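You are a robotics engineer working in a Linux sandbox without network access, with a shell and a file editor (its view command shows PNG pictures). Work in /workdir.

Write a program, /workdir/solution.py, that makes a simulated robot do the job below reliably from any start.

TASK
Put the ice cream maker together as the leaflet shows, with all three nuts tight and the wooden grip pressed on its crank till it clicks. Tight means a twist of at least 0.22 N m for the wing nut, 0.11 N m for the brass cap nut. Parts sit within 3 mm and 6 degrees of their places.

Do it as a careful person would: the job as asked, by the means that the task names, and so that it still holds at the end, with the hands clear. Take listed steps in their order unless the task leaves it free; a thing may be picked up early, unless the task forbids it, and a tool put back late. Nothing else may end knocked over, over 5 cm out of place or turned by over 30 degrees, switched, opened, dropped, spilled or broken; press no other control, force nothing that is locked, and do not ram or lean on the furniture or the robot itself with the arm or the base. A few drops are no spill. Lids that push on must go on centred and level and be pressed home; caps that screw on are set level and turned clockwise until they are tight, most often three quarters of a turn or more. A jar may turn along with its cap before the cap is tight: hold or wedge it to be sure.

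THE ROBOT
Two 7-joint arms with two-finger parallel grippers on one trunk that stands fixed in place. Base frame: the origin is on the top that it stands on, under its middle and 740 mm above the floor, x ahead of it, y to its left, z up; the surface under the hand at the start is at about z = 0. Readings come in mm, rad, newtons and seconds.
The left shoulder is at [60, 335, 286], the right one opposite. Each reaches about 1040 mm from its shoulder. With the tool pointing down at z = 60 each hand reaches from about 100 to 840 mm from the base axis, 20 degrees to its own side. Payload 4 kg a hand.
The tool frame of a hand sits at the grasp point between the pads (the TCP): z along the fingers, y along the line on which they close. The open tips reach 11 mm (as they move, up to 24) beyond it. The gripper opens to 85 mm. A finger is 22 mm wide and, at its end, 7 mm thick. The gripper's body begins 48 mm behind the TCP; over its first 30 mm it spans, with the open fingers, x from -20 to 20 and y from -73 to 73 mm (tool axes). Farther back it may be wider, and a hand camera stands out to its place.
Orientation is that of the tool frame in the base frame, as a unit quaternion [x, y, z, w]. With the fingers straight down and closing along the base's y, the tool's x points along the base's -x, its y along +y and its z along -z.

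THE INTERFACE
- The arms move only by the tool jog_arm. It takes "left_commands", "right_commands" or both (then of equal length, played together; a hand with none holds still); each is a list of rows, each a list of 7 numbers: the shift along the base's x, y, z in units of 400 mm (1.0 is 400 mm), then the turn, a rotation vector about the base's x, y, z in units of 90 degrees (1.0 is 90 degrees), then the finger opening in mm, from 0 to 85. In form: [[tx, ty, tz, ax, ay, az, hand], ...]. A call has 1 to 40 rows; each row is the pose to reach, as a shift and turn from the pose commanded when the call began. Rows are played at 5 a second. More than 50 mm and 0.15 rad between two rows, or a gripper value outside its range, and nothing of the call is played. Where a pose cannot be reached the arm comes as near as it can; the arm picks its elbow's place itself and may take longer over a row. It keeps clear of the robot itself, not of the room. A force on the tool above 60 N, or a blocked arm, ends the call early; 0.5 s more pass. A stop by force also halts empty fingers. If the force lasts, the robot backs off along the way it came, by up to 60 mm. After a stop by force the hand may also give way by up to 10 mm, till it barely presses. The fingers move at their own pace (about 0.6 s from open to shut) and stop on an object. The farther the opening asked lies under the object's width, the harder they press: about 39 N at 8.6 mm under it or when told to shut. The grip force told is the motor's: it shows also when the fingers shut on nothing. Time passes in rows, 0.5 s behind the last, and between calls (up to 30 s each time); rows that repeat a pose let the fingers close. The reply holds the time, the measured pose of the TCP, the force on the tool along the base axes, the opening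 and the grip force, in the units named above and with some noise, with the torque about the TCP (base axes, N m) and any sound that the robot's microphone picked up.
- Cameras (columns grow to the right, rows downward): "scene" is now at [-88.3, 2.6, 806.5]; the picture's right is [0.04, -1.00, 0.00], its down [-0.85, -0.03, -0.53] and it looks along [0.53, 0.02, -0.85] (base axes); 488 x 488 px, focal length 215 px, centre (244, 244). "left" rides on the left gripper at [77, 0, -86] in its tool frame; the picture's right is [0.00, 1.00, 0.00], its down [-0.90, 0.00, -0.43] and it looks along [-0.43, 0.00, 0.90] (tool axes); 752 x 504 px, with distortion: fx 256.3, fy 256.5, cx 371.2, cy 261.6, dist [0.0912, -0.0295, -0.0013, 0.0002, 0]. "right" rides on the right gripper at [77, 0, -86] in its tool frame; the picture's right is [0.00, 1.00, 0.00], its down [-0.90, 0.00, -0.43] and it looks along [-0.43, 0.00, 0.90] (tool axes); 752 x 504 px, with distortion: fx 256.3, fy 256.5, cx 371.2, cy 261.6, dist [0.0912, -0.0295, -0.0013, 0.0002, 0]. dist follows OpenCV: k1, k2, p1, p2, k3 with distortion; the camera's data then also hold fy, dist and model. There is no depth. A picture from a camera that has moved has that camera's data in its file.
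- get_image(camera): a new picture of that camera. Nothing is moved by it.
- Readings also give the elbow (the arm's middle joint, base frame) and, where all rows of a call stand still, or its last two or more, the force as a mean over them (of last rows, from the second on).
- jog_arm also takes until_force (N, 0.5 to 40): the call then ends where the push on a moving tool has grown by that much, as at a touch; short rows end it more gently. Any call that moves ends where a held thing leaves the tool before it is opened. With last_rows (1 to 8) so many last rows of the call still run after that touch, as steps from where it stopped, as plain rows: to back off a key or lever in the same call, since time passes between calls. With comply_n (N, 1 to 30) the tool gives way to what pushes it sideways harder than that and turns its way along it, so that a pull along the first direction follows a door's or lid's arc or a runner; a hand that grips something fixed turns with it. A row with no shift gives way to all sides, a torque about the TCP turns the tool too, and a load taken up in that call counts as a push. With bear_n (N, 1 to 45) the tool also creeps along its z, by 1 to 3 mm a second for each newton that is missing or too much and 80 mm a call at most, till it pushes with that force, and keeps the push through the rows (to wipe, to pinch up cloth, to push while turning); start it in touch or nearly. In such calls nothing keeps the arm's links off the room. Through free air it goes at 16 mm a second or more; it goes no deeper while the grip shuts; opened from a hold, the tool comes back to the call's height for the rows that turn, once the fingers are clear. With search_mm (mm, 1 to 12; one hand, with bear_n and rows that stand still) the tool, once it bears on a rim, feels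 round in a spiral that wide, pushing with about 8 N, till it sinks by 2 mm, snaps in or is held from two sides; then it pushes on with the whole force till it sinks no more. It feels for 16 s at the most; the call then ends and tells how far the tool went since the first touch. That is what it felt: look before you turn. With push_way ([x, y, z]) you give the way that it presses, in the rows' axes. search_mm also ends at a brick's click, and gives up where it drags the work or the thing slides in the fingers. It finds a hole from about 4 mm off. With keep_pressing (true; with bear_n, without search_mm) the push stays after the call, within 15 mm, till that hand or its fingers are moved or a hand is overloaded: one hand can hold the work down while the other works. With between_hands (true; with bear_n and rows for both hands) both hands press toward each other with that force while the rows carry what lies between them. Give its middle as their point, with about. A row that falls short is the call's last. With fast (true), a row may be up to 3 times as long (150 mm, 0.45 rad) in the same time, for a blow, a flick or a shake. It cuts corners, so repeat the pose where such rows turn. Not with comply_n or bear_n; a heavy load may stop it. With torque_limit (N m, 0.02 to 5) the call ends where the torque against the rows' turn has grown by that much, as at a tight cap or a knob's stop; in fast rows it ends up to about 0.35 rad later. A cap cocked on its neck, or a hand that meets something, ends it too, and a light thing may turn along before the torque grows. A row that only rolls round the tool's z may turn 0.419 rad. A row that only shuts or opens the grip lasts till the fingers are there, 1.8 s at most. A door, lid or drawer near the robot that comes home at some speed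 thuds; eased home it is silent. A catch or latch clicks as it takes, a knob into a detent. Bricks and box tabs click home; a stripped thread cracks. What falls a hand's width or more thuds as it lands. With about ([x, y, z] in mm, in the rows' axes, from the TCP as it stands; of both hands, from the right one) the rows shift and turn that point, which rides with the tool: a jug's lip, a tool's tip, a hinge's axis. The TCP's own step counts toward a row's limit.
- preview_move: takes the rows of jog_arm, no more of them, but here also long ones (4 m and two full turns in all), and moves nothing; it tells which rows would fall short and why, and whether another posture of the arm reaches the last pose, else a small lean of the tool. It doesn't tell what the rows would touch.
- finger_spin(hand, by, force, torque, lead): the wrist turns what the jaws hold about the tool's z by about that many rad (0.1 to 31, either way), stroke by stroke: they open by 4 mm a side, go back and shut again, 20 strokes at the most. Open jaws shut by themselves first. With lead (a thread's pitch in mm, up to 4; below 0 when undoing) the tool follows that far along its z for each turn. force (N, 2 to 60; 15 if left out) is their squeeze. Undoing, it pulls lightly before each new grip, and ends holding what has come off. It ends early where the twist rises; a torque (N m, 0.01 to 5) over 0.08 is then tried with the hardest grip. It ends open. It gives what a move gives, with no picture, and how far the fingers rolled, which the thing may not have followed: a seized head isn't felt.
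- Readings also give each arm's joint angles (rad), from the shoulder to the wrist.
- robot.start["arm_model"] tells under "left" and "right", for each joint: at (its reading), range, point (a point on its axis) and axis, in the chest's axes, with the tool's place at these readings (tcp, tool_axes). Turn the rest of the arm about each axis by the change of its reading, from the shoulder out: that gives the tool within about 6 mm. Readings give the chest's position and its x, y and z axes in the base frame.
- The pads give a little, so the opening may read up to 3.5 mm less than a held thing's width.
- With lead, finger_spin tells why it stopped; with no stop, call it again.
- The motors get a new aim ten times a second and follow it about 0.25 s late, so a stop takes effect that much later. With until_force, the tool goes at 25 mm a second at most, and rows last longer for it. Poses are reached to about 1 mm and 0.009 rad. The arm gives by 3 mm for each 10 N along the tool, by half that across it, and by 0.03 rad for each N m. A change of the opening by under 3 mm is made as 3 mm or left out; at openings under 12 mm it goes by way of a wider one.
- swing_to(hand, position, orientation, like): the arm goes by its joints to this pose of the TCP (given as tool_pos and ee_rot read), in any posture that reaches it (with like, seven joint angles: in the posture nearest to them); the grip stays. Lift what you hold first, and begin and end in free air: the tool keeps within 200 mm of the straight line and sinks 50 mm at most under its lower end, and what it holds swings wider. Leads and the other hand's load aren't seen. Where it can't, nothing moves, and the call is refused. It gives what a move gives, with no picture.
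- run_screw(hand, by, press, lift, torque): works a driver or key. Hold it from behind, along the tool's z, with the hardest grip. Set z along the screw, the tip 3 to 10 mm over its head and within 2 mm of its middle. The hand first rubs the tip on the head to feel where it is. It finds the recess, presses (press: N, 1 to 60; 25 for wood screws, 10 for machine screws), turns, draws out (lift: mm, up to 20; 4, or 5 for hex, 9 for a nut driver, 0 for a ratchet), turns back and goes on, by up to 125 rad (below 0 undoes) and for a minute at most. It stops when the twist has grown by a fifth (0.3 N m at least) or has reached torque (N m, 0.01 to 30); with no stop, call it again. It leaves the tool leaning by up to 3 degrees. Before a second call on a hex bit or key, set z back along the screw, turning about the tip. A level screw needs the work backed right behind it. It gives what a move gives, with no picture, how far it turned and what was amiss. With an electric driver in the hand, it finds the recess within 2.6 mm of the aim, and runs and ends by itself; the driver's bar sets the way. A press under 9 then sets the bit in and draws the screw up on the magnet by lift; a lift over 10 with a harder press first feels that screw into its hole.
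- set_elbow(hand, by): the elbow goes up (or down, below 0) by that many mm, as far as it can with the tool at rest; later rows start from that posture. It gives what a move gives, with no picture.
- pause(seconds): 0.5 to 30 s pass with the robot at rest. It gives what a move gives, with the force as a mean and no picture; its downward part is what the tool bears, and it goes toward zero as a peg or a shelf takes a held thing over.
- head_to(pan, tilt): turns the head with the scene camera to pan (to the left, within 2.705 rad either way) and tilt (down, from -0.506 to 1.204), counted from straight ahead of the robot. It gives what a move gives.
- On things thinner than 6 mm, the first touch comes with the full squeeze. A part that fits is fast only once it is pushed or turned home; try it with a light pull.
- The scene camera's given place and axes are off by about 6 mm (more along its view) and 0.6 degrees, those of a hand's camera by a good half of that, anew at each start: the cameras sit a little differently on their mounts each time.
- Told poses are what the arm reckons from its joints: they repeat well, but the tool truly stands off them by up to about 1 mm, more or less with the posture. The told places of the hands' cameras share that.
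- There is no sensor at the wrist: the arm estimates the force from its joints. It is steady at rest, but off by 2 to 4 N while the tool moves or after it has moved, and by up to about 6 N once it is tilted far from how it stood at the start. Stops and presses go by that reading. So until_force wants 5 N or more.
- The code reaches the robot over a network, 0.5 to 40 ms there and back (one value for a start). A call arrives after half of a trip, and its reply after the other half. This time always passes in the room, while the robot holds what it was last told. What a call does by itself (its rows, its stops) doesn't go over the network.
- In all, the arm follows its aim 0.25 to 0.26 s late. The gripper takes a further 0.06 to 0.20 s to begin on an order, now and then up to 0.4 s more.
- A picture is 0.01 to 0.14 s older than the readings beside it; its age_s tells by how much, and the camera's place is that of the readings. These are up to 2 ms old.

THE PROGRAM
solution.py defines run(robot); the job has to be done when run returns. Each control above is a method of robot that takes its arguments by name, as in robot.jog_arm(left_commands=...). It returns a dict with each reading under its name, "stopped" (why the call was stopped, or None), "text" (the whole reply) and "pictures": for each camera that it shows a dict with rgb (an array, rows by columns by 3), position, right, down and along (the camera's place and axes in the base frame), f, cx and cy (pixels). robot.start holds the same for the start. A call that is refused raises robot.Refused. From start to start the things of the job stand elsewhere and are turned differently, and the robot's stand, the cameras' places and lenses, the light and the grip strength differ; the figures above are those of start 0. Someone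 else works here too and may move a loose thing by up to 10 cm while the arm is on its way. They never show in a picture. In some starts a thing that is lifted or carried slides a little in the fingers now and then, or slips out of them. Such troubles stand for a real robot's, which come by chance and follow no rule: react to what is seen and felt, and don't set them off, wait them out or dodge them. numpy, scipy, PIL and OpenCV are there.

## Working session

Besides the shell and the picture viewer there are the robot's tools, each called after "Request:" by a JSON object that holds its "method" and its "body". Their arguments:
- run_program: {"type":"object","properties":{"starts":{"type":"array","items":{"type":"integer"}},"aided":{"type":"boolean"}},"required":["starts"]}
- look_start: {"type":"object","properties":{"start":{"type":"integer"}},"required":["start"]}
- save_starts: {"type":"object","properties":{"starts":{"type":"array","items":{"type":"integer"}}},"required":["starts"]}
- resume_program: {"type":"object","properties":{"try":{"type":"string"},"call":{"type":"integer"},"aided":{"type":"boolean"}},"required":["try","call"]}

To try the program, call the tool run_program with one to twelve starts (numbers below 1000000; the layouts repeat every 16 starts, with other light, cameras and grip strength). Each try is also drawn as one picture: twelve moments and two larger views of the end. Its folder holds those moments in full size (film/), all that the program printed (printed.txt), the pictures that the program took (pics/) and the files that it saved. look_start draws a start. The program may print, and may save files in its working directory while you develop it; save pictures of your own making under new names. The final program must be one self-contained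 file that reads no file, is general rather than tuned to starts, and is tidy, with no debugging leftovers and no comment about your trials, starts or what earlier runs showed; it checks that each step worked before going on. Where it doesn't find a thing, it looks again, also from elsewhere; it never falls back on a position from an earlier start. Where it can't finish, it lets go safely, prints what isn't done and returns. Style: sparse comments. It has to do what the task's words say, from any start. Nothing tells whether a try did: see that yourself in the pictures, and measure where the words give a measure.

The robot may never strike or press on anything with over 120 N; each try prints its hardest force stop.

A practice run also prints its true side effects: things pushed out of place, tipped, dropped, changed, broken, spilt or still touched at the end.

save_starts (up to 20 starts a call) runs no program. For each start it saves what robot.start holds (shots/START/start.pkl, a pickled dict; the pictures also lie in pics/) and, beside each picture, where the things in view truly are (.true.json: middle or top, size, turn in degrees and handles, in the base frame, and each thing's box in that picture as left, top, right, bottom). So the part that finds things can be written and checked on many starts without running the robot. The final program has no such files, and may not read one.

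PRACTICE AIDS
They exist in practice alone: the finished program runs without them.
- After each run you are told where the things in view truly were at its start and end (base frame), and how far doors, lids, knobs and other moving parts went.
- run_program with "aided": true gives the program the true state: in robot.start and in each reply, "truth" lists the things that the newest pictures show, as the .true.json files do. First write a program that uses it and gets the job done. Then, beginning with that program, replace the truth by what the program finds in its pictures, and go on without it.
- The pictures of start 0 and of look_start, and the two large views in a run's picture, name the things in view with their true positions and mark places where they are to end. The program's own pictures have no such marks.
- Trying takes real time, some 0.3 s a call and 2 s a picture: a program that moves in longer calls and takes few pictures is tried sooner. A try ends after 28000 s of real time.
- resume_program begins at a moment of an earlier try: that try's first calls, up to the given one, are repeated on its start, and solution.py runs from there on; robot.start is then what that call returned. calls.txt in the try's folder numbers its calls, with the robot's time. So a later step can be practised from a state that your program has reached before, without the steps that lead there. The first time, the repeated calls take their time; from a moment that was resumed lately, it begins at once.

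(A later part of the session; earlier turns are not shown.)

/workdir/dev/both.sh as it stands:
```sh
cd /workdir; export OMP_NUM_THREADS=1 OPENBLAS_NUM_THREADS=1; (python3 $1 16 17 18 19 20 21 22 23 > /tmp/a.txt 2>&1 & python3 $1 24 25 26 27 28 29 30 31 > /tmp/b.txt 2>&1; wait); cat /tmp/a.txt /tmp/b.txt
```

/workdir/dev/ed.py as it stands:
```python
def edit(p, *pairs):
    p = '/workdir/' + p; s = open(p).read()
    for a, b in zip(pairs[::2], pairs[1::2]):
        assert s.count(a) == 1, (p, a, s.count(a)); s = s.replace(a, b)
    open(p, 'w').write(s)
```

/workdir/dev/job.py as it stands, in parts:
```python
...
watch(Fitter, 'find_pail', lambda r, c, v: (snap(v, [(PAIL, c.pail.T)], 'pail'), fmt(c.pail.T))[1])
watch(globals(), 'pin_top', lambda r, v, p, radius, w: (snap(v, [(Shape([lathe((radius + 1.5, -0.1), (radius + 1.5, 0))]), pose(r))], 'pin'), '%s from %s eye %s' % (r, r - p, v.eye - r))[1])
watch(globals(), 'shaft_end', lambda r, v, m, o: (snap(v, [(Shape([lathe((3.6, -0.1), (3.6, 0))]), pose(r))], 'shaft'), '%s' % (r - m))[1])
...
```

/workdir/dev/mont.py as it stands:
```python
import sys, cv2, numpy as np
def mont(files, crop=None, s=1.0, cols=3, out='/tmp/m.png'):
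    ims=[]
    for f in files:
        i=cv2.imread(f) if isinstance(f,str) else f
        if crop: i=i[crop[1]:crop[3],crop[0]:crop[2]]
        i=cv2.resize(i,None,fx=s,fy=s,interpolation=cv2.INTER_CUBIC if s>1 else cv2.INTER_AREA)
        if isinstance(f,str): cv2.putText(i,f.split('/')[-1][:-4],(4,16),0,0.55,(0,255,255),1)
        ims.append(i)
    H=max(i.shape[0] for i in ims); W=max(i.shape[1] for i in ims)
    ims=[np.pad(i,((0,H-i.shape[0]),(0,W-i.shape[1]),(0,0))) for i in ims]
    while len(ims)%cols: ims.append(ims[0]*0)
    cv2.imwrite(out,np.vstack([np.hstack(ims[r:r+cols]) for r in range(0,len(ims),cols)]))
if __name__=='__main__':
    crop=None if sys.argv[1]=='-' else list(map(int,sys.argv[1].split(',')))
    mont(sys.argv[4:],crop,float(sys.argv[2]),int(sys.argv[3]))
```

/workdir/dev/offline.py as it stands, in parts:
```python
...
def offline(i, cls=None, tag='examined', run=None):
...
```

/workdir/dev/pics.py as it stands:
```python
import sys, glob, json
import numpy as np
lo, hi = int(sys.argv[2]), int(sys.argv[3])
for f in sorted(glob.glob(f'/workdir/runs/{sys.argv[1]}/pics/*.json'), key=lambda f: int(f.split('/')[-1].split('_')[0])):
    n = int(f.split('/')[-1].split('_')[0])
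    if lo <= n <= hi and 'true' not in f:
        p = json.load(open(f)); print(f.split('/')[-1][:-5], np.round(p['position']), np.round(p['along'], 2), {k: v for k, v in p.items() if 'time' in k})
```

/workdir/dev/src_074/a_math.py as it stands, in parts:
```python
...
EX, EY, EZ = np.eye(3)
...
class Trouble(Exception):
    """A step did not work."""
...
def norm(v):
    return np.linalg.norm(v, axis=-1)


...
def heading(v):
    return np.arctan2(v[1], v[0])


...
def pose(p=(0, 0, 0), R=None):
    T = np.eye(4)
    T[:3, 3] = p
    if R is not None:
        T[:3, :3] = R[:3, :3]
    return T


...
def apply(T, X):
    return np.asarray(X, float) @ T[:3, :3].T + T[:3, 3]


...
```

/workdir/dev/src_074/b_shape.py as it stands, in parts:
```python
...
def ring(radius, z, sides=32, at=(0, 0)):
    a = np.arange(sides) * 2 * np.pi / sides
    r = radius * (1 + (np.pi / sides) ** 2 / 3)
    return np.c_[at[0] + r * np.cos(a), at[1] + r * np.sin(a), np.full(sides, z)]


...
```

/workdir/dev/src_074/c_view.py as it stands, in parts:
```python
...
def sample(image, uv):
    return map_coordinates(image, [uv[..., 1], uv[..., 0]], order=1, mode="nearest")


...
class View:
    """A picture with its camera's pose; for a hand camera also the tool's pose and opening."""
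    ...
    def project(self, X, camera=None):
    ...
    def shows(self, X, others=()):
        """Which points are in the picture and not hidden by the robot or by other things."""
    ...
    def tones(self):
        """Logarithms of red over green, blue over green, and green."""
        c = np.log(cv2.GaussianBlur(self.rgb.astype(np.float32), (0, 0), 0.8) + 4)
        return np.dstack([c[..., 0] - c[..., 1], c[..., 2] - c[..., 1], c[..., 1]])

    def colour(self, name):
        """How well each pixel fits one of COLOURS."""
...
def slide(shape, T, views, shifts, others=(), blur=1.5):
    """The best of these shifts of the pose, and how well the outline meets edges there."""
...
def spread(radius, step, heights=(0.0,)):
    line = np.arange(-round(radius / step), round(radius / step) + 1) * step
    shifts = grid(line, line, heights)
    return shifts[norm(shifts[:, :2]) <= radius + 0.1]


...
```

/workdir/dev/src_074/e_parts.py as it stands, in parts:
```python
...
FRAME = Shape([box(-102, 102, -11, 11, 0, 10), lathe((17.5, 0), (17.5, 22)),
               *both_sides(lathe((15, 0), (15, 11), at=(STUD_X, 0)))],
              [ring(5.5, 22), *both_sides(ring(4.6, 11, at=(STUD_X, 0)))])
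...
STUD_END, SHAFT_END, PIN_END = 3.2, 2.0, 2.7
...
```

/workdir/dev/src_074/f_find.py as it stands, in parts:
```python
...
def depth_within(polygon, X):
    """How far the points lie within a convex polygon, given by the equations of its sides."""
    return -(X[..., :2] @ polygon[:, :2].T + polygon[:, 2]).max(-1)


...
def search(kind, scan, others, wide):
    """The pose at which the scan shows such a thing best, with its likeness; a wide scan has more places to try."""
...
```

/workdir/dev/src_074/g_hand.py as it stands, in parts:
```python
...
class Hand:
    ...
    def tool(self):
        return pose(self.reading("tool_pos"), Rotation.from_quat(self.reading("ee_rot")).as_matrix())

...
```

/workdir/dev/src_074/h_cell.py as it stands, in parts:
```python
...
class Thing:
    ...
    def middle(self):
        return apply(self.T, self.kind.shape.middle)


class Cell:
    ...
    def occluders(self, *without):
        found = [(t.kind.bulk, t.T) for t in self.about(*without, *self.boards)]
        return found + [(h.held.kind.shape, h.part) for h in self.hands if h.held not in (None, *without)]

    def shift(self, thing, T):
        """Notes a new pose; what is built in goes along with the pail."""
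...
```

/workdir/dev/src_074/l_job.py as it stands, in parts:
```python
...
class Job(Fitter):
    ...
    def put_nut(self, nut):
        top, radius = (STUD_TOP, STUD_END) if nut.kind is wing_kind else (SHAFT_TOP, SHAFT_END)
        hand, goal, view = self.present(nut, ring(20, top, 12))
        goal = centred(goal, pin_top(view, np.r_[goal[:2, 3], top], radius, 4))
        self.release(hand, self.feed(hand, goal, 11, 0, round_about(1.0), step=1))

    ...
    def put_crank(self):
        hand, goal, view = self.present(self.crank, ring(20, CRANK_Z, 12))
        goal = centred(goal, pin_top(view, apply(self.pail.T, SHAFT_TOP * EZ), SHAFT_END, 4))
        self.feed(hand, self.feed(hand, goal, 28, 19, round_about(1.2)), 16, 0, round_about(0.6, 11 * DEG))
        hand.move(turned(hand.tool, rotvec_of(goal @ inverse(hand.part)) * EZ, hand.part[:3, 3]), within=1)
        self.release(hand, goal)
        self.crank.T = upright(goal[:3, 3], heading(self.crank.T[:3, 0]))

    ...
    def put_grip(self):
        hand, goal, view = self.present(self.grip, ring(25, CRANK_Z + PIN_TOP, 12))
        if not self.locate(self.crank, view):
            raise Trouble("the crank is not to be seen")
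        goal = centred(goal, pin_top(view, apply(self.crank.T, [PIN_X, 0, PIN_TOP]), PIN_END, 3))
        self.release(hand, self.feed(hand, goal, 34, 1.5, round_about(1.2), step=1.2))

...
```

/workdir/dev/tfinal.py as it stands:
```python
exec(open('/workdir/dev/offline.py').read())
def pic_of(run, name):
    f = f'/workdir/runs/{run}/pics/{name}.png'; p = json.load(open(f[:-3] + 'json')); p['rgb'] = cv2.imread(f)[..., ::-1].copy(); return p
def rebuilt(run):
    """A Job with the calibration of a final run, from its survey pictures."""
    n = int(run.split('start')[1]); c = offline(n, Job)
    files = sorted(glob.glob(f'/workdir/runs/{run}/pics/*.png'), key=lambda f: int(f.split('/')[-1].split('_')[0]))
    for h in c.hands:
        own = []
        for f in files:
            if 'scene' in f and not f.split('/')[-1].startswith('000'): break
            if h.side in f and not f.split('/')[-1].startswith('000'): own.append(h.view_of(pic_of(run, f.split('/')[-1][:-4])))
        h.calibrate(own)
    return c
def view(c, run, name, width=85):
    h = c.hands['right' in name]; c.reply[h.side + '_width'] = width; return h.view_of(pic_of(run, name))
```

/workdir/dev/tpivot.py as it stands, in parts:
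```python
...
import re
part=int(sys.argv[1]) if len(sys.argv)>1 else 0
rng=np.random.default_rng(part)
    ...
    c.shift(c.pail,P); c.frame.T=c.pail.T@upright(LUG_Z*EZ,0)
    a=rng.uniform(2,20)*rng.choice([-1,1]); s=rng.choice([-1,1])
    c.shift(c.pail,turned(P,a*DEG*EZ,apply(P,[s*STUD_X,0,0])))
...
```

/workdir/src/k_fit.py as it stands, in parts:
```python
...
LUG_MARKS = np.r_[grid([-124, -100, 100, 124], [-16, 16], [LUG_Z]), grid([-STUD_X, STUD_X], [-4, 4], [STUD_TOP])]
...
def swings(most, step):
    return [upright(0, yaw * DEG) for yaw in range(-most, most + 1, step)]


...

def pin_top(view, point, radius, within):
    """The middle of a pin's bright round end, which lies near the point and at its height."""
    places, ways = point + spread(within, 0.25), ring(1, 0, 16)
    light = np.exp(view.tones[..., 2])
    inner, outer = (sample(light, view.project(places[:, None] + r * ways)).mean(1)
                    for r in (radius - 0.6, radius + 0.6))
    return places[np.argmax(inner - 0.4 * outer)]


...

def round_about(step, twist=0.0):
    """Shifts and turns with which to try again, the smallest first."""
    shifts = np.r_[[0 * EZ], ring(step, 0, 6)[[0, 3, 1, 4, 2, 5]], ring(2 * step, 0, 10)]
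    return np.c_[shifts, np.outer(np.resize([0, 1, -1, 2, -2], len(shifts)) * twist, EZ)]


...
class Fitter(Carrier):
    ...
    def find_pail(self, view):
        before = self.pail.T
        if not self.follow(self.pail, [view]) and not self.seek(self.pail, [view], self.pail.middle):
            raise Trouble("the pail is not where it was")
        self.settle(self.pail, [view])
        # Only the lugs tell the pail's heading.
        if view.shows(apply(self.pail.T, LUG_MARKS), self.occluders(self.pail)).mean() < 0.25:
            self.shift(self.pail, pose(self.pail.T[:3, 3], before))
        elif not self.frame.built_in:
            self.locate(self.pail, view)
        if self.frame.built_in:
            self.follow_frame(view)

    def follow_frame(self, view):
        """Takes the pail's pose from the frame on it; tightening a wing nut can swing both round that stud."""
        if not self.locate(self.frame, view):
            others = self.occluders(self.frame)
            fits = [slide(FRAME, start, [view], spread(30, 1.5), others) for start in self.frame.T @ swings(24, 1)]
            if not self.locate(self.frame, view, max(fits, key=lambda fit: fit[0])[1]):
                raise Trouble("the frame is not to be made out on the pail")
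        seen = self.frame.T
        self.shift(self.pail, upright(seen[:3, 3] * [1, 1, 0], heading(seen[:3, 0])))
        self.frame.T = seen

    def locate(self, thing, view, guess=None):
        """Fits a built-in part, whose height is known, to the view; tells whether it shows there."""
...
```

```bash
cd /workdir && python3 - <<'E'
exec(open('dev/ed.py').read())
edit('src/k_fit.py',
'''        # Only the lugs tell the pail's heading.
        if view.shows(apply(self.pail.T, LUG_MARKS), self.occluders(self.pail)).mean() < 0.25:
            self.shift(self.pail, pose(self.pail.T[:3, 3], before))
        elif not self.frame.built_in:
            self.locate(self.pail, view)
''','''        # Only the lugs or the frame tell the pail's heading.
        if self.frame.built_in or view.shows(apply(self.pail.T, LUG_MARKS), self.occluders(self.pail)).mean() < 0.25:
            self.shift(self.pail, pose(self.pail.T[:3, 3], before))
        else:
            self.locate(self.pail, view)
''',
'''        if not self.locate(self.frame, view):
            others = self.occluders(self.frame)
            fits = [slide(FRAME, start, [view], spread(30, 1.5), others) for start in self.frame.T @ swings(24, 1)]
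            if not self.locate(self.frame, view, max(fits, key=lambda fit: fit[0])[1]):
                raise Trouble("the frame is not to be made out on the pail")
''','''        others = self.occluders(self.frame)
        fits = [slide(FRAME, start, [view], spread(24, 1.5), others) for start in self.frame.T @ swings(90, 1)]
        if not any(self.locate(self.frame, view, guess) for guess in (max(fits, key=lambda fit: fit[0])[1], None)):
            raise Trouble("the frame is not to be made out on the pail")
''')
edit('dev/tpivot.py', "part=int(sys.argv[1]) if len(sys.argv)>1 else 0", "part=int(sys.argv[1]=='24')", "a=rng.uniform(2,20)*rng.choice([-1,1])", "a=rng.uniform(2,20)*rng.choice([-1,1])*float(os.environ.get('A',1))")
E
time N=200 sh dev/both.sh dev/tpivot.py
```

```text
065_start271/v518_pail.pkl a 16.6 far 1.7 ang 0.1  3.4s sup 0.85
061_start212/v1132_pail.pkl a 10.7 far 2.2 ang 0.2  3.3s sup 0.84
063_start235/v282_pail.pkl a 3.6 far 1.5 ang 1.1  1.2s sup 0.80
071_start1036/v375_pail.pkl a 7.4 far 0.9 ang 0.6  1.6s sup 0.81
061_start213/v271_pail.pkl a 18.7 far 1.7 ang 0.4  2.7s sup 0.91
066_start280/v621_pail.pkl a -9.3 far 2.0 ang 0.3  2.7s sup 0.74
bad 6 of 100
066_start276/v657_pail.pkl a -7.9 far 1.5 ang 0.0  3.7s sup 0.82
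063_start235/v613_pail.pkl a -15.5 far 0.3 ang 0.7  3.3s sup 0.82
073_start305/v483_pail.pkl a 6.9 far 2.4 ang 0.1  3.1s sup 0.90
064_start243/v727_pail.pkl a 18.1 far 1.6 ang 0.1  3.4s sup 0.75
061_start214/v673_pail.pkl a -14.1 far 2.0 ang 0.0  2.9s sup 0.81
071_start1005/v801_pail.pkl a -14.4 far 2.2 ang 0.0  3.3s sup 0.81
066_start262/v404_pail.pkl a 11.5 far 1.5 ang 4.6  3.3s sup 0.88
066_start276/v395_pail.pkl a 16.5 far 1.0 ang 0.7  1.4s sup 0.77
bad 8 of 100
real	5m16.969s
user	10m18.203s
sys	0m3.219s
```

```bash
cd /workdir && grep -n "^40[0-9] \|^39[5-9] \|^41[0-9] " runs/066_start262/log.txt | cut -c1-150 | head -14; ls runs/066_start262/v40*jpg; python3 dev/mont.py - 0.8 3 runs/066_start262/v404*.jpg
```

```text
166:395  991s check_hold -> . wing nut pinch at [-2.7  0.3 18.3] axis [0.864 0.009 0.503] w 38.9 sup 0.87 
167:395  991s pick wing nut -> True  
168:396  994s      jog_arm r {} [625.5, -200.0, 84.0] F [0.1, 1.2, 0.3] Mz 0.02 w 0.0  row 11 (right hand): the held thing left the tool; the commande
169:396  994s bring TROUBLE the right hand did not get there (stopped in row 11 (right hand): the held thing left the tool; the commanded pose is now 
170:396  994s !!!!! TROUBLE the right hand did not get there (stopped in row 11 (right hand): the held thing left the tool; the commanded pose is now 
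171:396  994s free -> None  
172:399  996s check_hold TROUBLE the wing nut slipped out of the fingers
173:399  996s free TROUBLE the wing nut slipped out of the fingers
174:399  996s free -> None  
175:404 1003s study pail -> [1] [379.1 -29.6   0.1] z[-0.001 -0.     1.   ] yaw -44.1 like 0.77 
176:407 1014s study pail -> [2] [378.7 -29.8   0.1] z[-0.     0.001  1.   ] yaw -44.2 like 0.78 0.83 
177:407 1014s locate frame -> True [377.5 -29.9 181.1] z[-0.001  0.     1.   ] yaw 131.5 sup 0.89 like 0.87 
178:407 1014s find_pail -> None [377.5 -29.9   0. ] z[0. 0. 1.] yaw -48.5 
runs/066_start262/v404_pail.jpg
runs/066_start262/v407_loc_frame.jpg
runs/066_start262/v407_pail.jpg
```

View /tmp/m.png

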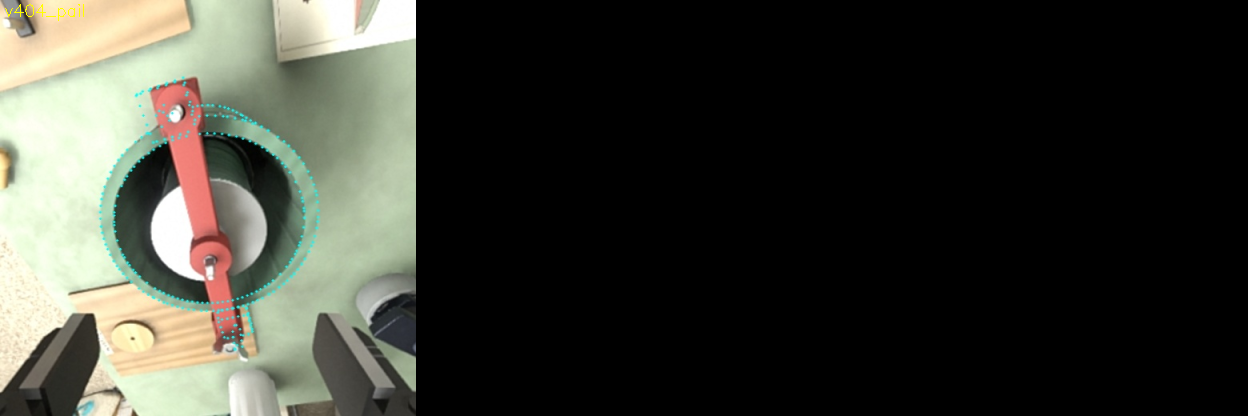

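```bash
cd /workdir && grep -n "STUD_END\|SHAFT_END\|PIN_END" src/e_parts.py | head -3; cat > /tmp/t2.py <<'E'
exec(open('/workdir/dev/offline.py').read())
import collections
rng=np.random.default_rng(0); d=collections.defaultdict(list)
def meas(view,point,radius,within):
    p=pin_top(view,point,radius,within); ways=ring(1,0,16); light=np.exp(view.tones[...,2])
    inner,outer=(sample(light,view.project(p+r*ways)) for r in (radius-0.6,radius+0.6))
    hue=np.mean([sample(view.colour(n),view.project(p+np.r_[ring(radius-1.2,0,8),[0*EZ]])) for n in ('bright',)])
    far=sample(light,view.project(p+(radius+1.5)*ways))
    return np.mean(inner)/np.mean(outer), np.mean(inner>1.15*far), hue, norm(p-point)
for f in sorted(glob.glob('/workdir/runs/0[67]*_start*/v*_pin.pkl')):
    z=pickle.load(open(f,'rb')); v=View(z[0],z[1],z[2],z[5],[],z[3]); p=z[4][0][:3,3]
    kind={207:('stud',STUD_END),226:('shaft',SHAFT_END),227:('shaft',SHAFT_END)}.get(round(p[2]),('pin',PIN_END))
    a=rng.uniform(0,7)
    d[kind[0]].append((meas(v,p,kind[1],0.3),meas(v,p+11*np.array([np.cos(a),np.sin(a),0]),kind[1],4),f))
for k,l in d.items():
    a=np.array([x[0] for x in l]); b=np.array([x[1] for x in l]); print(k,len(l))
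    for j,n in enumerate(('ratio','share','hue')): print('  ',n,np.percentile(a[:,j],[0,1,5,25,50]).round(2),'false',np.percentile(b[:,j],[50,75,90,95,100]).round(2))
    print('   false off',np.percentile(b[:,3],[5,25,50]).round(1))
E
python3 /tmp/t2.py; grep -h "pin_top" runs/0[67]*/log.txt | python3 -c "
import sys,re,numpy as np
o=[np.linalg.norm([float(x) for x in re.search(r'from \[(.*?)\]',l).group(1).split()]) for l in sys.stdin]
print(len(o),np.percentile(o,[50,90,95,99,100]))"
```

```text
225:STUD_END, SHAFT_END, PIN_END = 3.2, 2.0, 2.7
stud 93
   ratio [1.49 1.51 1.67 1.84 1.93] false [1.03 1.04 1.07 1.08 1.19]
   share [1. 1. 1. 1. 1.] false [0.12 0.19 0.31 0.34 0.38]
   hue [0.86 0.88 0.93 1.   1.  ] false [0.   0.   0.01 0.01 0.22]
   false off [3.6 4.  4. ]
shaft 90
   ratio [1.21 1.23 1.35 1.44 1.5 ] false [1.1  1.15 1.18 1.2  1.27]
   share [0.75 0.75 0.78 1.   1.  ] false [0.31 0.55 0.62 0.69 0.75]
   hue [0.74 0.88 0.96 1.   1.  ] false [0.21 0.79 1.   1.   1.  ]
   false off [2.2 3.8 4. ]
pin 42
   ratio [1.24 1.3  1.41 1.46 1.53] false [1.07 1.13 1.16 1.22 1.28]
   share [1. 1. 1. 1. 1.] false [0.31 0.42 0.56 0.62 0.75]
   hue [1. 1. 1. 1. 1.] false [0.   0.06 0.65 0.72 0.96]
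   false off [4. 4. 4.]
225 [0.8        1.2        1.28062485 1.56204994 2.2090722 ]
```

```bash
cd /workdir && python3 - <<'E'
exec(open('dev/ed.py').read())
edit('src/k_fit.py',
'''def pin_top(view, point, radius, within):''','''def pin_top(view, point, radius):''',
'''point + spread(within, 0.25), ring''','''point + spread(4.5, 0.25), ring''',
'''    return places[np.argmax(inner - 0.4 * outer)]
''','''    k = np.argmax(inner - 0.4 * outer)
    if inner[k] < 1.12 * outer[k] or norm(places[k] - point) > 4.1:
        raise Trouble("the end of the pin or thread is not where it should be")
    return places[k]
''',
'''top], radius, 4))''' if False else '''def round_about''','''def round_about''')
edit('src/l_job.py','top], radius, 4))','top], radius))','SHAFT_END, 4))','SHAFT_END))','PIN_END, 3))','PIN_END))')
edit('dev/job.py','lambda r, v, p, radius, w:','lambda r, v, p, radius:')
E
cat > /tmp/t3.py <<'E'
exec(open('/workdir/dev/offline.py').read())
import collections
rng=np.random.default_rng(0); d=collections.Counter()
for f in sorted(glob.glob('/workdir/runs/0[567]*_start*/v*_pin.pkl')):
    z=pickle.load(open(f,'rb')); v=View(z[0],z[1],z[2],z[5] if len(z)>5 else 30,[],z[3]); p=z[4][0][:3,3]
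    kind={207:('stud',STUD_END),226:('shaft',SHAFT_END),227:('shaft',SHAFT_END)}.get(round(p[2]),('pin',PIN_END))
    for off in (1.5,3,8,11):
        a=rng.uniform(0,7)
        try: r=pin_top(v,p+off*np.array([np.cos(a),np.sin(a),0]),kind[1]); res='ok' if norm(r-p)<0.5 else 'WRONG'
        except Trouble: res='refused'
        d[kind[0],off,res]+=1
        if off<4 and res!='ok': print(f,off,res)
for k in sorted(d): print(k,d[k])
E
python3 /tmp/t3.py
```

```text
('pin', 1.5, 'ok') 54
('pin', 3, 'ok') 54
('pin', 8, 'refused') 54
('pin', 11, 'refused') 54
('shaft', 1.5, 'ok') 118
('shaft', 3, 'ok') 118
('shaft', 8, 'WRONG') 44
('shaft', 8, 'refused') 74
('shaft', 11, 'WRONG') 19
('shaft', 11, 'refused') 99
('stud', 1.5, 'ok') 120
('stud', 3, 'ok') 120
('stud', 8, 'refused') 120
('stud', 11, 'refused') 120
```

```bash
cd /workdir && cat src/j_carry.py && grep -n "def depth_within" -B32 -A8 src/f_find.py; python3 dev/pics.py 074_start2012 95 115
```

```text
# ---------------------------------------------------------------- taking and carrying parts

def fit_in_fingers(shape, T, view, pinch, place, variance, swing):
    """Fits a held thing, which can slide, swing and roll between the pads; gives support and pose.

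    The pinch is expected at place in the tool frame, with that variance.
    """
    hold = inverse(view.tool) @ T
    ways, scale = axes(EY, hold[:3, 2] + 1e-3 * EZ), np.linalg.inv(np.linalg.cholesky(variance))

    def prior(U):
        H = inverse(view.tool) @ U
        return np.r_[scale @ (apply(H, pinch.point) - place),
                     rotvec_of(H @ inverse(hold)) @ ways / [swing / 2, 0.02, swing]]

    T = refine(shape, T, [view], prior)
    return support(shape, T, [view]), T


class Carrier(Planner):
    """Takes parts, checks how they sit in the fingers, and puts them down."""

    def pick(self, thing, plan, views):
        """Takes the thing and lifts it; tells whether it is in the fingers."""
        kind, hand, grasp, pinch = thing.kind, plan.hand, plan.grasp, plan.pinch
        way = self.access(hand, thing, thing.T, grasp, pinch.width)
        hand.other.park()
        hand.jaws(way.opening)
        hand.travel(way.behind)
        for _ in range(3):
            hand.jaws(way.opening)
            view, others = hand.look(), self.occluders(thing)
            self.notice(view, thing)
            if support(kind.shape, pinpoint(kind, thing.T, [view], others), [view], others) < PLAIN:
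                views = self.study(thing, [*views, view])
            if not views:
                return False
            thing.T = pinpoint(kind, thing.T, [view], others)
            way = self.access(hand, thing, thing.T, grasp, pinch.width)
            far, angle = gap(back(way.tool, STAND_OFF), hand.tool) if way else (np.inf, 0)
            if far > 30 or angle > 0.3:
                return False
            if far < 7 and way.opening == hand.opening:
                break
            hand.move(back(way.tool, STAND_OFF))
        hand.move(back(way.tool, 25), within=1.5)
        hand.release_opening = way.opening
        touched = not self.close_in(hand, thing, view) or hand.line(thing.T @ grasp, step=3, rest=2, until_force=8)
        if not touched:
            hand.jaws(0)
        if touched or not pinch.width - 4.5 < max(hand.width, 0.1) < pinch.width + 3 or hand.width < 1:
            self.let_go(hand)
            return False
        hold = inverse(hand.tool) @ thing.T
        across = hold[:3, :3] @ pinch.way
        hold = turned(hold, np.cross(across, EY * np.sign(across[1])), apply(hold, pinch.point))
        hand.held, hand.hold, hand.pinch = thing, shifted(hold, -apply(hold, pinch.point) * EY), pinch
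        thing.T = None
        self.lift(hand, way.lift)
        self.check_hold(hand)
        return True

    def lift(self, hand, way):
        """Raises the held part; near the table's edge it is first carried inwards, low down."""
        depths = -(self.table[:, :2] @ hand.part[:2, 3] + self.table[:, 2])
        inward = np.r_[np.minimum(depths - 130, 0) @ self.table[:, :2], 0]
        low, obstacles = shifted(hand.tool, 0.45 * way), [*self.obstacles(), hand.other.as_obstacle()]
        for share in (1, 0.7, 0.4) if norm(inward) > 20 else ():
            T = shifted(hand.tool, way + share * inward)
            q = hand.arm.follow(hand.q, T)
            if q is not None and hand.line_clear(low, T, obstacles, 10) and hand.links_clear(q, obstacles):
                hand.line(low, step=12)
                return hand.line(T, step=15)
        return hand.line(shifted(hand.tool, way), step=12)

    def close_in(self, hand, thing, before):
        """A last look at a small thing, for far out the arm's own reckoning of height is a little off."""
        kind, T, others = thing.kind, thing.T, self.occluders(thing)
        if kind.radius > 60:
            return True
        view = hand.look()
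        prior = near(T, np.array([5, 5, 2]), np.array([0.004, 0.004, 0.1]))
        free = refine(kind.shape, T, [before, view], prior, others)
        thing.T = pinpoint(kind, free if free[2, 3] < T[2, 3] else T, [view], others)
        return support(kind.shape, thing.T, [view], others) > 0.7 * support(kind.shape, T, [before], others)

    def let_go(self, hand):
        if hand.held is not None:
            hand.held.T, hand.held = hand.part, None
        hand.withdraw(hand.release_opening)

    def feel_hold(self, hand):
        name = hand.held.kind.name
        if hand.width < 1:
            hand.held = None
            raise Trouble(f"the {name} slipped out of the fingers")
        if hand.width < hand.pinch.width - 8:
            hand.pinch = hand.pinch._replace(width=hand.width)
            raise Trouble(f"the {name} has slid and hangs by a thin place")

    def check_hold(self, hand):
        """Measures how the part sits in the fingers; gives the picture."""
        view = hand.look()
        kind, pinch = hand.held.kind, hand.pinch
        self.feel_hold(hand)
        T, place = view.tool @ hand.hold, apply(hand.hold, pinch.point)
        firm, steady = np.diag([1.0, 0.25, 0.02]), min(kind.radius / 1000, 0.05)
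        shifts = grid(np.arange(-10, 10.1), [0], np.arange(-8, 14.1)) @ view.tool[:3, :3].T
        angles = np.arange(-0.7, 0.7, np.clip(3 / kind.radius, 2 * DEG, 4 * DEG))
        fits = []
        for roll in (0, 0.15, -0.15, 0.3, -0.3) if kind.folds else (0,):
            starts = [turned(T @ upright(0, roll), angle * view.tool[:3, 1], apply(T, pinch.point)) for angle in angles]
            slid = sorted((slide(kind.shape, start, [view], shifts) for start in starts), key=lambda item: -item[0])
            for _, start in slid[:4]:
                there = apply(inverse(view.tool) @ start, pinch.point)
                fits.append(fit_in_fingers(kind.shape, start, view, pinch, there, np.diag([16, 0.25, 16]), 0.4))
            score, free = max(fits, key=lambda item: item[0])
            if score > 0.82:
                break
        # A shift along the line of sight hardly shows: likeliest is none, then a slide down or out of the fingers.
        downward = view.tool[2, :3] * [1, 0, 1]
        sliding = firm / 3 + 16 * (np.outer(downward, downward) + np.outer(EZ, EZ))
        unturned = shifted(T, apply(free, pinch.point) - apply(T, pinch.point))
        for start, variance, bonus in ((T, firm, 0.09), (unturned, sliding, 0.05), (free, sliding, 0.02)):
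            score, fit = fit_in_fingers(kind.shape, start, view, pinch, place, variance, steady)
            if start is not T or norm(apply(fit, pinch.point) - apply(T, pinch.point)) < 1.4:
                fits.append((score + bonus, fit))
        slides = np.array([apply(inverse(view.tool) @ fit, pinch.point) for _, fit in fits]) - place
        doubts = 0.003 * norm(slides) + 0.012 * np.maximum(-slides[:, 2] - 2, 0)
        score, fit = fits[np.argmax([score for score, _ in fits] - doubts)]
        hand.hold, hand.sure = inverse(view.tool) @ kind.twin(fit, T), score > 0.67
        return view

    def bring(self, hand, goals, rise=None):
        """Carries the held thing to above the handiest of the goals; gives that goal."""
        thing, grasp, width = hand.held, inverse(hand.hold), hand.pinch.width
        costs = awkwardness(hand, thing.kind, goals, grasp[None], np.array([width]))[:, 0]
        costs = np.minimum(costs, 30) + (rise is None) * np.arange(len(goals)) ** 0.2
        options = [(np.inf, None, None, None)]
        for j in np.argsort(costs):
            if costs[j] >= options[0][0]:
                break
            way = self.access(hand, thing, goals[j], grasp, width, rise)
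            if way:
                corners = None if rise else self.low_way(hand, thing, grasp, width, hand.q, way)
                options.append((costs[j] + way.cost + DETOUR * (not rise and not corners), goals[j], way, corners))
                options.sort(key=lambda option: option[0])
        _, goal, way, corners = options[0]
        if way is None:
            raise Trouble(f"no way to bring the {thing.kind.name} there")
        hand.release_opening = way.opening
        if not (corners and all(hand.glide(T) for T in corners)):
            hand.travel(way.above)
        return goal

    def set_down(self, hand, goals):
        def clearing(goal):
            """The goal, raised where the finger tips would stand out below the part."""
            X, radius = carried(hand_balls(round(hand.pinch.width)), goal @ inverse(hand.hold))
            return up(goal, np.clip(hand.held.kind.lowest(goal) + 0.05 - np.min(X[..., 2] - radius), 0, 15))

        goal = self.bring(hand, np.array([clearing(goal) for goal in goals]))
        self.check_hold(hand)
        tool = goal @ inverse(hand.hold)
        hand.move(up(tool, 45))
        if not hand.line(up(tool, 10), step=5, until_force=8):
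            hand.line(up(tool, -0.8), step=1.5, rest=2, until_force=6)
        self.let_go(hand)

    def make_room(self, thing, moved):
        """Pushes the thing into the open, or else carries off a neighbour that has not been moved yet."""
        push = self.push_plan(thing)
        if push:
            hand, posture, start, end = push
            hand.other.park()
            hand.jaws(0)
            hand.travel(posture)
            hand.move(back(start, 25), within=1.5)
            if not hand.line(start, step=3, until_force=8):
                hand.line(end, step=4, until_force=10)
                thing.T = shifted(thing.T, (hand.tool - start)[:3, 3] * [0.85, 0.85, 0])
            hand.line(shifted(hand.tool, 5 * unit((start - end)[:3, 3])), step=5)
            hand.withdraw(0)
            return
        beside = [t for t in self.about(thing, *moved) if t.kind in SEATS and not t.built_in
                  and norm(t.middle - thing.middle) < t.kind.radius + thing.kind.radius + 70]
        if not beside:
            raise Trouble(f"no way to take hold of the {thing.kind.name}")
        moved.append(min(beside, key=lambda t: norm(t.middle - thing.middle)))
        self.fetch(moved[-1], [thing, *moved])

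    def fetch(self, thing, moved=None):
        """Gets the part into a hand, held so that it can go to its seat.

        When room is being made, moved lists the parts concerned, and this one only goes to a free spot.
        """
        aside, moved = moved is not None, moved or []
        for attempt in range(8):
            views = self.examine(thing)
            plan = self.plan(thing, 3 + 0.5 * attempt, aside)
            if plan is None:
                self.make_room(thing, moved)
                continue
            thing.failed_grasps.append((plan.hand, plan.grasp))
            if self.pick(thing, plan, views):
                if plan.goals is not None:
                    self.set_down(plan.hand, plan.goals)
                    thing.failed_grasps.pop()
                if plan.goals is None or aside:
                    return plan.hand
        raise Trouble(f"the {thing.kind.name} is not to be had")
22-        """The share of the views in which each place at this height has the colour."""
23-        z = round(z / self.step / 1.5) * self.step * 1.5
24-        if (colour, z) not in self.layers:
25-            X, total, weight = self.places + z * EZ, 0, 0.3
26-            for view, cover in zip(self.views, self.covers):
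27-                free, uv = view.before(X, cover)
28-                w = (free * (600 / norm(X - view.eye)) ** 2).reshape(self.size)
29-                uv = uv.astype(np.float32).reshape(*self.size, 2)
30-                total, weight = total + w * cv2.remap(view.colour(colour), uv, None, cv2.INTER_LINEAR), weight + w
31-            self.layers[colour, z] = np.float32((total + 0.1) / weight)
32-        return self.layers[colour, z]
33-
34-    def mean_at(self, colour, points):
35-        total = 0
36-        for x, y, z in points:
37-            shift = np.float32([[1, 0, -round(y / self.step)], [0, 1, -round(x / self.step)]])
38-            total += cv2.warpAffine(self.layer(colour, z), shift, self.size[::-1], flags=cv2.INTER_NEAREST)
39-        return total / len(points)
40-
41-    def matches(self, kind, T, count, contrast):
42-        """The places at which the kind, turned like T, has its colours within it and not around it."""
43-        paint = kind.painted(T)
44-        score = np.average([self.mean_at(*item) for item in paint.items()], 0, list(map(len, paint.values())))
45-        ways, corners = ring(1, 0, 10), apply(T, kind.shape.points)
46-        around = corners[(corners @ ways.T).argmax(0)] + (5 + 1.5 * self.step) * ways
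47-        score = np.float32(score - contrast * self.mean_at(next(iter(paint)), around)) * self.allowed
48-        for _ in range(count):
49-            i, j = np.unravel_index(score.argmax(), self.size)
50-            yield score[i, j], shifted(T, [self.axes[0][i], self.axes[1][j], 0])
51-            cv2.circle(score, (int(j), int(i)), int(20 / self.step) + 2, 0, -1)
52-
53-
54:def depth_within(polygon, X):
55-    """How far the points lie within a convex polygon, given by the equations of its sides."""
56-    return -(X[..., :2] @ polygon[:, :2].T + polygon[:, 2]).max(-1)
57-
58-
59-def find_table(views):
60-    scan = Scan(views, (-300, -900), (1100, 800), 10)
61-    green = cv2.morphologyEx(np.uint8(scan.layer("table", 0) > 0.55), cv2.MORPH_OPEN, np.ones((3, 3)))
62-    _, labels, stats, _ = cv2.connectedComponentsWithStats(green)
101_left [493.  86. 193.] [-0.3  -0.22 -0.93] {}
107_left [452.  85. 194.] [-0.3  -0.23 -0.93] {}
112_left [452. 200. 320.] [-0.3  -0.23 -0.93] {}
```

```bash
cd /workdir && cat > /tmp/t4.py <<'E'
exec(open('/workdir/dev/tfinal.py').read())
run='074_start2012'
c=rebuilt(run)
print(c.table.round(2))
for t in c.things: print(t.kind.name, None if t.T is None else t.middle.round(), None if t.T is None else depth_within(c.table,t.middle).round())
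for n in ('101_left','107_left','112_left'):
    v=view(c,run,n,10); print(n,v.tool[:3,3].round(),v.tool[:3,2].round(2),depth_within(c.table,v.tool[:3,3]).round())
E
python3 /tmp/t4.py; sed -n 100,114p runs/074_start2012/calls.txt | cut -c1-200; cat dev/troute.py; grep -n "def access" -A48 src/i_plan.py
```

```text
[[  -0.71   -0.71 -346.48]
 [   0.71   -0.71 -890.95]
 [  -0.71    0.71 -304.06]
 [   0.71    0.71 -466.69]]
pail [364. -68. 104.] 257.0
leaflet [ 389. -464.  133.] 288.0
can [169.  81.  75.] 290.0
lid [ 462. -244.   23.] 313.0
frame [ 651. -262.   32.] 191.0
board [218. 185.   9.] 182.0
board [ 591. -202.    9.] 192.0
crank [ 569. -163.   29.] 179.0
dasher [380.  71.  30.] 148.0
cap nut [608. -83.  22.] 95.0
grip [ 677. -382.   13.] 142.0
wing nut [ 549. -287.   17.] 281.0
wing nut [467. 109.   9.] 59.0
101_left [488.  48.  83.] [-0.66 -0.03 -0.75] 87.0
107_left [447.  47.  84.] [-0.66 -0.03 -0.75] 118.0
112_left [447. 162. 211.] [-0.66 -0.04 -0.75] 36.0
100 273.3 s swing_to
101 274.1 s jog_arm
102 274.1 s get_image
103 278.5 s swing_to
104 293.2 s swing_to
105 294.0 s jog_arm
106 294.0 s get_image
107 296.7 s swing_to
108 297.4 s jog_arm
109 297.5 s get_image
110 310.5 s swing_to
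111 311.2 s jog_arm
112 311.2 s get_image
113 317.9 s swing_to
114 318.6 s jog_arm
exec(open('/workdir/dev/offline.py').read())
def put(c, h, q, w):
    T = h.arm.tool_at(q); c.reply.update({h.side + '_tool_pos': T[:3, 3], h.side + '_ee_rot': Rotation.from_matrix(T[:3, :3]).as_quat(), h.side + '_joint angles': q, h.side + '_width': w})
for i in map(int, sys.argv[1:]):
    c = offline(i, Job); out = []; c.reply = dict(c.reply)
    for t, T in zip(c.things, pickle.load(open('/workdir/dev/settled%d.pkl' % (i > 23), 'rb'))[i]): t.T = T
    if c.pail.T[1, 1] < 0: c.pail.T = c.pail.T @ upright(0, np.pi)
    for t in (c.can, c.dasher, c.lid, c.frame, *c.wing_nuts, c.crank, c.cap, c.grip):
        f = '/tmp/plan_%d_%d.pkl' % (i, c.things.index(t))
        if not os.path.exists(f):
            r = None
            for n in range(5):
                p = c.plan(t, 3 + n / 2)
                if p is None:
                    r = c.push_plan(t)
                    if r is None: break
                    t.T = shifted(t.T, (r[3] - r[2])[:3, 3] * 0.9); r = None; continue
                if p.goals is None: r = (c.hands.index(p.hand), p.grasp, tuple(p.pinch), t.T, c.access(p.hand, t, t.T, p.grasp, p.pinch.width).above); break
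                t.T = p.goals[0]
            pickle.dump(r, open(f, 'wb'))
        r = pickle.load(open(f, 'rb'))
        if r:
            h = c.hands[r[0]]; put(c, h, r[4], r[2][2]); h.held, h.hold, h.pinch = t, inverse(r[1]), Pinch(*r[2]); t.T = None
            legs = []
            h.move = lambda T, *a, **k: (legs.append(('m', [T])), put(c, h, h.arm.towards(h.q, T), h.width))
            h.swing = lambda q: (legs.append(('s', h.arm.forward(np.linspace(h.q, q, 12))[0])), put(c, h, q, h.width))
            t0 = time.time(); A = h.tool
            try:
                c.bring(h, c.seats(t), SEATS[t.kind].rise)
                P = np.concatenate([[A @ h.hold]] + [np.array(x) @ h.hold for _, x in legs]); X = np.array([apply(T, t.kind.shape.middle) for T in P])
                out.append('%s %s +%.0f d%.0f L%.0f%s' % (t.kind.name[:2], ''.join(k for k, _ in legs), X[:, 2].max() - X[-1, 2], depth_within(c.table, X).min() - min(depth_within(c.table, X[:1]).min(), 0), norm(np.diff(X, axis=0)).sum(), ' %.0fs' % (time.time() - t0) if time.time() - t0 > 3 else ''))
            except Trouble as e: out.append(t.kind.name[:2] + ' ' + str(e))
            h.held = None; put(c, h, h.home, 85)
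        t.T = c.seats(t)[0]; t.built_in = True
    print(i % 16, '|'.join(out), flush=True)
56:    def access(self, hand, thing, T, grasp, width, rise=None):
57-        """The way to the grasp with the thing at T: lying about, or in its seat if rise is given."""
58-        kind, tool = thing.kind, T @ grasp
59-        obstacles = self.obstacles(thing)
60-        if not is_clear(*carried(hand_balls(round(width)), tool), obstacles):
61-            return None
62-        way = [back(tool, share * STAND_OFF) for share in (0, 0.15, 0.4, 0.7, 1)]
63-        loose, cost = self.obstacles(thing, *self.boards), np.inf
64-        for play, handicap in ((20, 0.0), (12, 0.7), (7, 3.0)):
65-            balls = carried(hand_balls(round(width + play)), way)
66-            if handicap < cost and is_clear(*balls, obstacles + [(kind.bulk, T)] * (hand.held is not thing)):
67-                for margin, price in ((2, 1.6), (7, 0.6)):
68-                    sunk = [(board.kind.shape, up(board.T, -margin)) for board in self.boards if board.T is not None]
69-                    handicap += price * (not is_clear(*balls, loose + sunk, margin))
70-                if handicap < cost:
71-                    cost, opening = handicap, round(width + play)
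72-        if np.isinf(cost):
73-            return None
74-        lift = (rise or 50) * EZ
75-        if rise is None:
76-            load = np.r_[hand_balls(round(width)), kind.balls_at(inverse(grasp))]
77-            for aside in (0 * EZ, *ring(20, 0, 8), None):
78-                if aside is None:
79-                    cost += 5
80-                elif is_clear(*carried(load, [shifted(tool, k * (lift + aside)) for k in (0.3, 0.6, 1)]), loose):
81-                    lift = lift + aside
82-                    break
83-        for margin, price in ((40, 0), (NARROW, 4)):
84-            found = hand.posture_for(tool, obstacles, ([way[-1]], [shifted(tool, lift)]), margin)
85-            if found:
86-                strain = hand.arm.cost(np.array(found)).max()
87-                return Access(cost + price + 0.5 * strain, tool, opening, lift, *found[1:])
88-        return None
89-
90-    def low_way(self, hand, thing, grasp, width, q, put):
91-        """The corners of a straight carry close over the table, from the posture q to above the access, or None."""
92-        A, B, obstacles = hand.arm.tool_at(q), hand.arm.tool_at(put.above), self.obstacles(thing)
93-        load = np.r_[hand_balls(round(width)), thing.kind.balls_at(inverse(grasp))]
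94-        for corners, line in (([B], (A, B)), ([up(A, 45), up(B, 45), B], (up(A, 45), up(B, 45)))):
95-            if is_clear(*carried(load + [0, 0, 0, 8], along_line(*line, 10)), obstacles):
96-                return corners if hand.glides(q, [*corners, put.tool, back(put.tool, STAND_OFF)], obstacles) else None
97-        return None
98-
99-    def spot_costs(self, thing, X):
100-        """How far these places fall short of being level, roomy and within easy reach."""
101-        floors, reach = self.floors(X), min(thing.kind.radius, 60) + 12
102-        room = depth_within(self.table, X) - thing.kind.radius
103-        cost = np.where(room > 40, 2 * np.maximum(1 - room / 140, 0) ** 2, np.inf)
104-        cost += np.min([((norm(X - hand.arm.shoulder) - 580) / 200) ** 2 for hand in self.hands], 0)
```

```bash
cd /workdir && grep -n "swing_clear\|over_table" src/*.py | cut -c1-140; time sh dev/both.sh dev/troute.py > /tmp/route_old.txt; cut -c1-230 /tmp/route_old.txt
```

```text
src/g_hand.py:116:    def swing_clear(self, start, goal, obstacles, margin):
src/g_hand.py:120:        if self.held is not None and margin > 30 and not self.over_table(tools):
src/g_hand.py:125:    def over_table(self, tools):
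src/g_hand.py:143:                if self.swing_clear(end, end, obstacles, margin):
src/g_hand.py:157:                if self.swing_clear(*pair, obstacles, margin):
src/g_hand.py:160:                if self.swing_clear(via, via, obstacles, margin):
src/g_hand.py:161:                    halves = [next((q for q in found if self.swing_clear(q, via, obstacles, margin)), None)
src/l_job.py:171:        elif not hand.swing_clear(hand.q, hand.q, self.obstacles(), 20):
0 ca msm +57 d284 L569|da msm +50 d116 L529|li msm +50 d294 L498|fr msm +50 d215 L526|wi sm +50 d134 L495|wi msm +50 d110 L568|cr msm +50 d208 L486|ca msm +50 d64 L528|gr sm +50 d141 L419
1 ca msm +57 d299 L515|da msm +170 d76 L1005|li msm +50 d292 L500|fr sm +50 d186 L508|wi msm +50 d209 L609|wi msm +50 d230 L396|cr msm +50 d188 L468|ca msm +50 d91 L483|gr sm +50 d179 L427
2 ca msm +55 d316 L495|da msm +50 d76 L971|li msm +50 d289 L513|fr sm +50 d187 L505|wi msm +50 d220 L653|wi msm +50 d233 L397|cr msm +50 d177 L430|ca msm +50 d75 L517|gr sm +50 d185 L421
3 ca msm +58 d259 L525|da ms +0 d-53 L879|li msm +50 d271 L515|fr msm +50 d193 L603|wi sm +50 d74 L419|wi sm +50 d127 L747|cr msm +50 d176 L434|ca msm +63 d83 L560|gr msm +50 d182 L440
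4 ca msm +50 d207 L635|da msm +110 d249 L764|li msm +50 d301 L504|fr msm +50 d164 L636|wi msm +50 d229 L441|wi sm +50 d293 L469|cr msm +50 d178 L585|ca msm +50 d119 L500|gr msm +50 d235 L592
5 ca msm +57 d241 L540|da msm +50 d67 L1006|li msm +50 d268 L494|fr msm +50 d142 L569|wi sm +50 d148 L472|wi msm +50 d233 L393|cr msm +50 d175 L421|ca msm +50 d93 L489|gr sm +50 d179 L430
6 ca msm +57 d287 L507|da msm +110 d218 L709|li msm +50 d270 L497|fr sm +50 d186 L503|wi msm +50 d196 L591|wi msm +50 d233 L374|cr msm +50 d176 L428|ca sm +50 d133 L611|gr sm +50 d185 L421
7 ca msm +57 d303 L479|da ms +38 d269 L584|li msm +50 d276 L529|fr sm +50 d170 L527|wi msm +50 d231 L630|wi msm +50 d244 L757|cr sm +50 d144 L446|ca msm +50 d110 L551|gr msm +50 d244 L570
8 ca msm +55 d316 L505|da msm +110 d229 L710|li msm +50 d301 L493|fr sm +50 d143 L526|wi msm +50 d235 L649|wi msm +50 d255 L392|cr msm +50 d177 L429|ca msm +50 d84 L508|gr msm +50 d251 L605
9 ca msm +55 d316 L512|da msm +110 d195 L805|li msm +50 d305 L499|fr sm +50 d187 L506|wi msm +50 d235 L649|wi msm +50 d222 L387|cr msm +50 d162 L430|ca msm +50 d130 L472|gr msm +50 d251 L605
10 ca msm +58 d283 L518|da ms +30 d165 L521|li msm +50 d268 L501|fr sm +50 d172 L533|wi sm +50 d156 L492|wi msm +50 d85 L465|cr sm +50 d174 L417|ca msm +50 d69 L532|gr sm +50 d175 L453
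11 ca msm +50 d95 L479|da msm +50 d87 L709|li msm +50 d297 L502|fr msm +50 d193 L573|wi sm +50 d148 L507|wi msm +50 d106 L522|cr msm +50 d204 L490|ca sm +50 d29 L526|gr sm +50 d175 L438
12 ca ms +7 d254 L418|da msm +170 d66 L738|li msm +50 d257 L435|fr msm +50 d179 L585|wi msm +50 d147 L508|wi msm +50 d230 L483|cr msm +50 d180 L491|ca msm +50 d95 L447|gr msm +50 d247 L708
13 ca msm +57 d295 L478|da mssm +50 d42 L930|li msm +50 d260 L501|fr sm +50 d183 L511|wi msm +50 d230 L671|wi msm +50 d258 L381|cr msm +50 d149 L439|ca msm +50 d170 L444|gr msm +50 d247 L576
14 ca msm +57 d315 L514|da msm +110 d152 L654|li msm +50 d270 L498|fr msm +50 d188 L530|wi msm +50 d214 L585|wi msm +50 d255 L392|cr msm +50 d219 L511|ca msm +50 d137 L709|gr msm +50 d227 L496
15 ca msm +59 d306 L536|da ms +0 d249 L536|li msm +50 d270 L485|fr sm +50 d142 L556|wi msm +50 d241 L702|wi msm +50 d268 L396|cr sm +50 d137 L455|ca msm +50 d135 L465|gr sm +50 d183 L440
real	0m20.963s
user	0m40.106s
sys	0m0.511s
```

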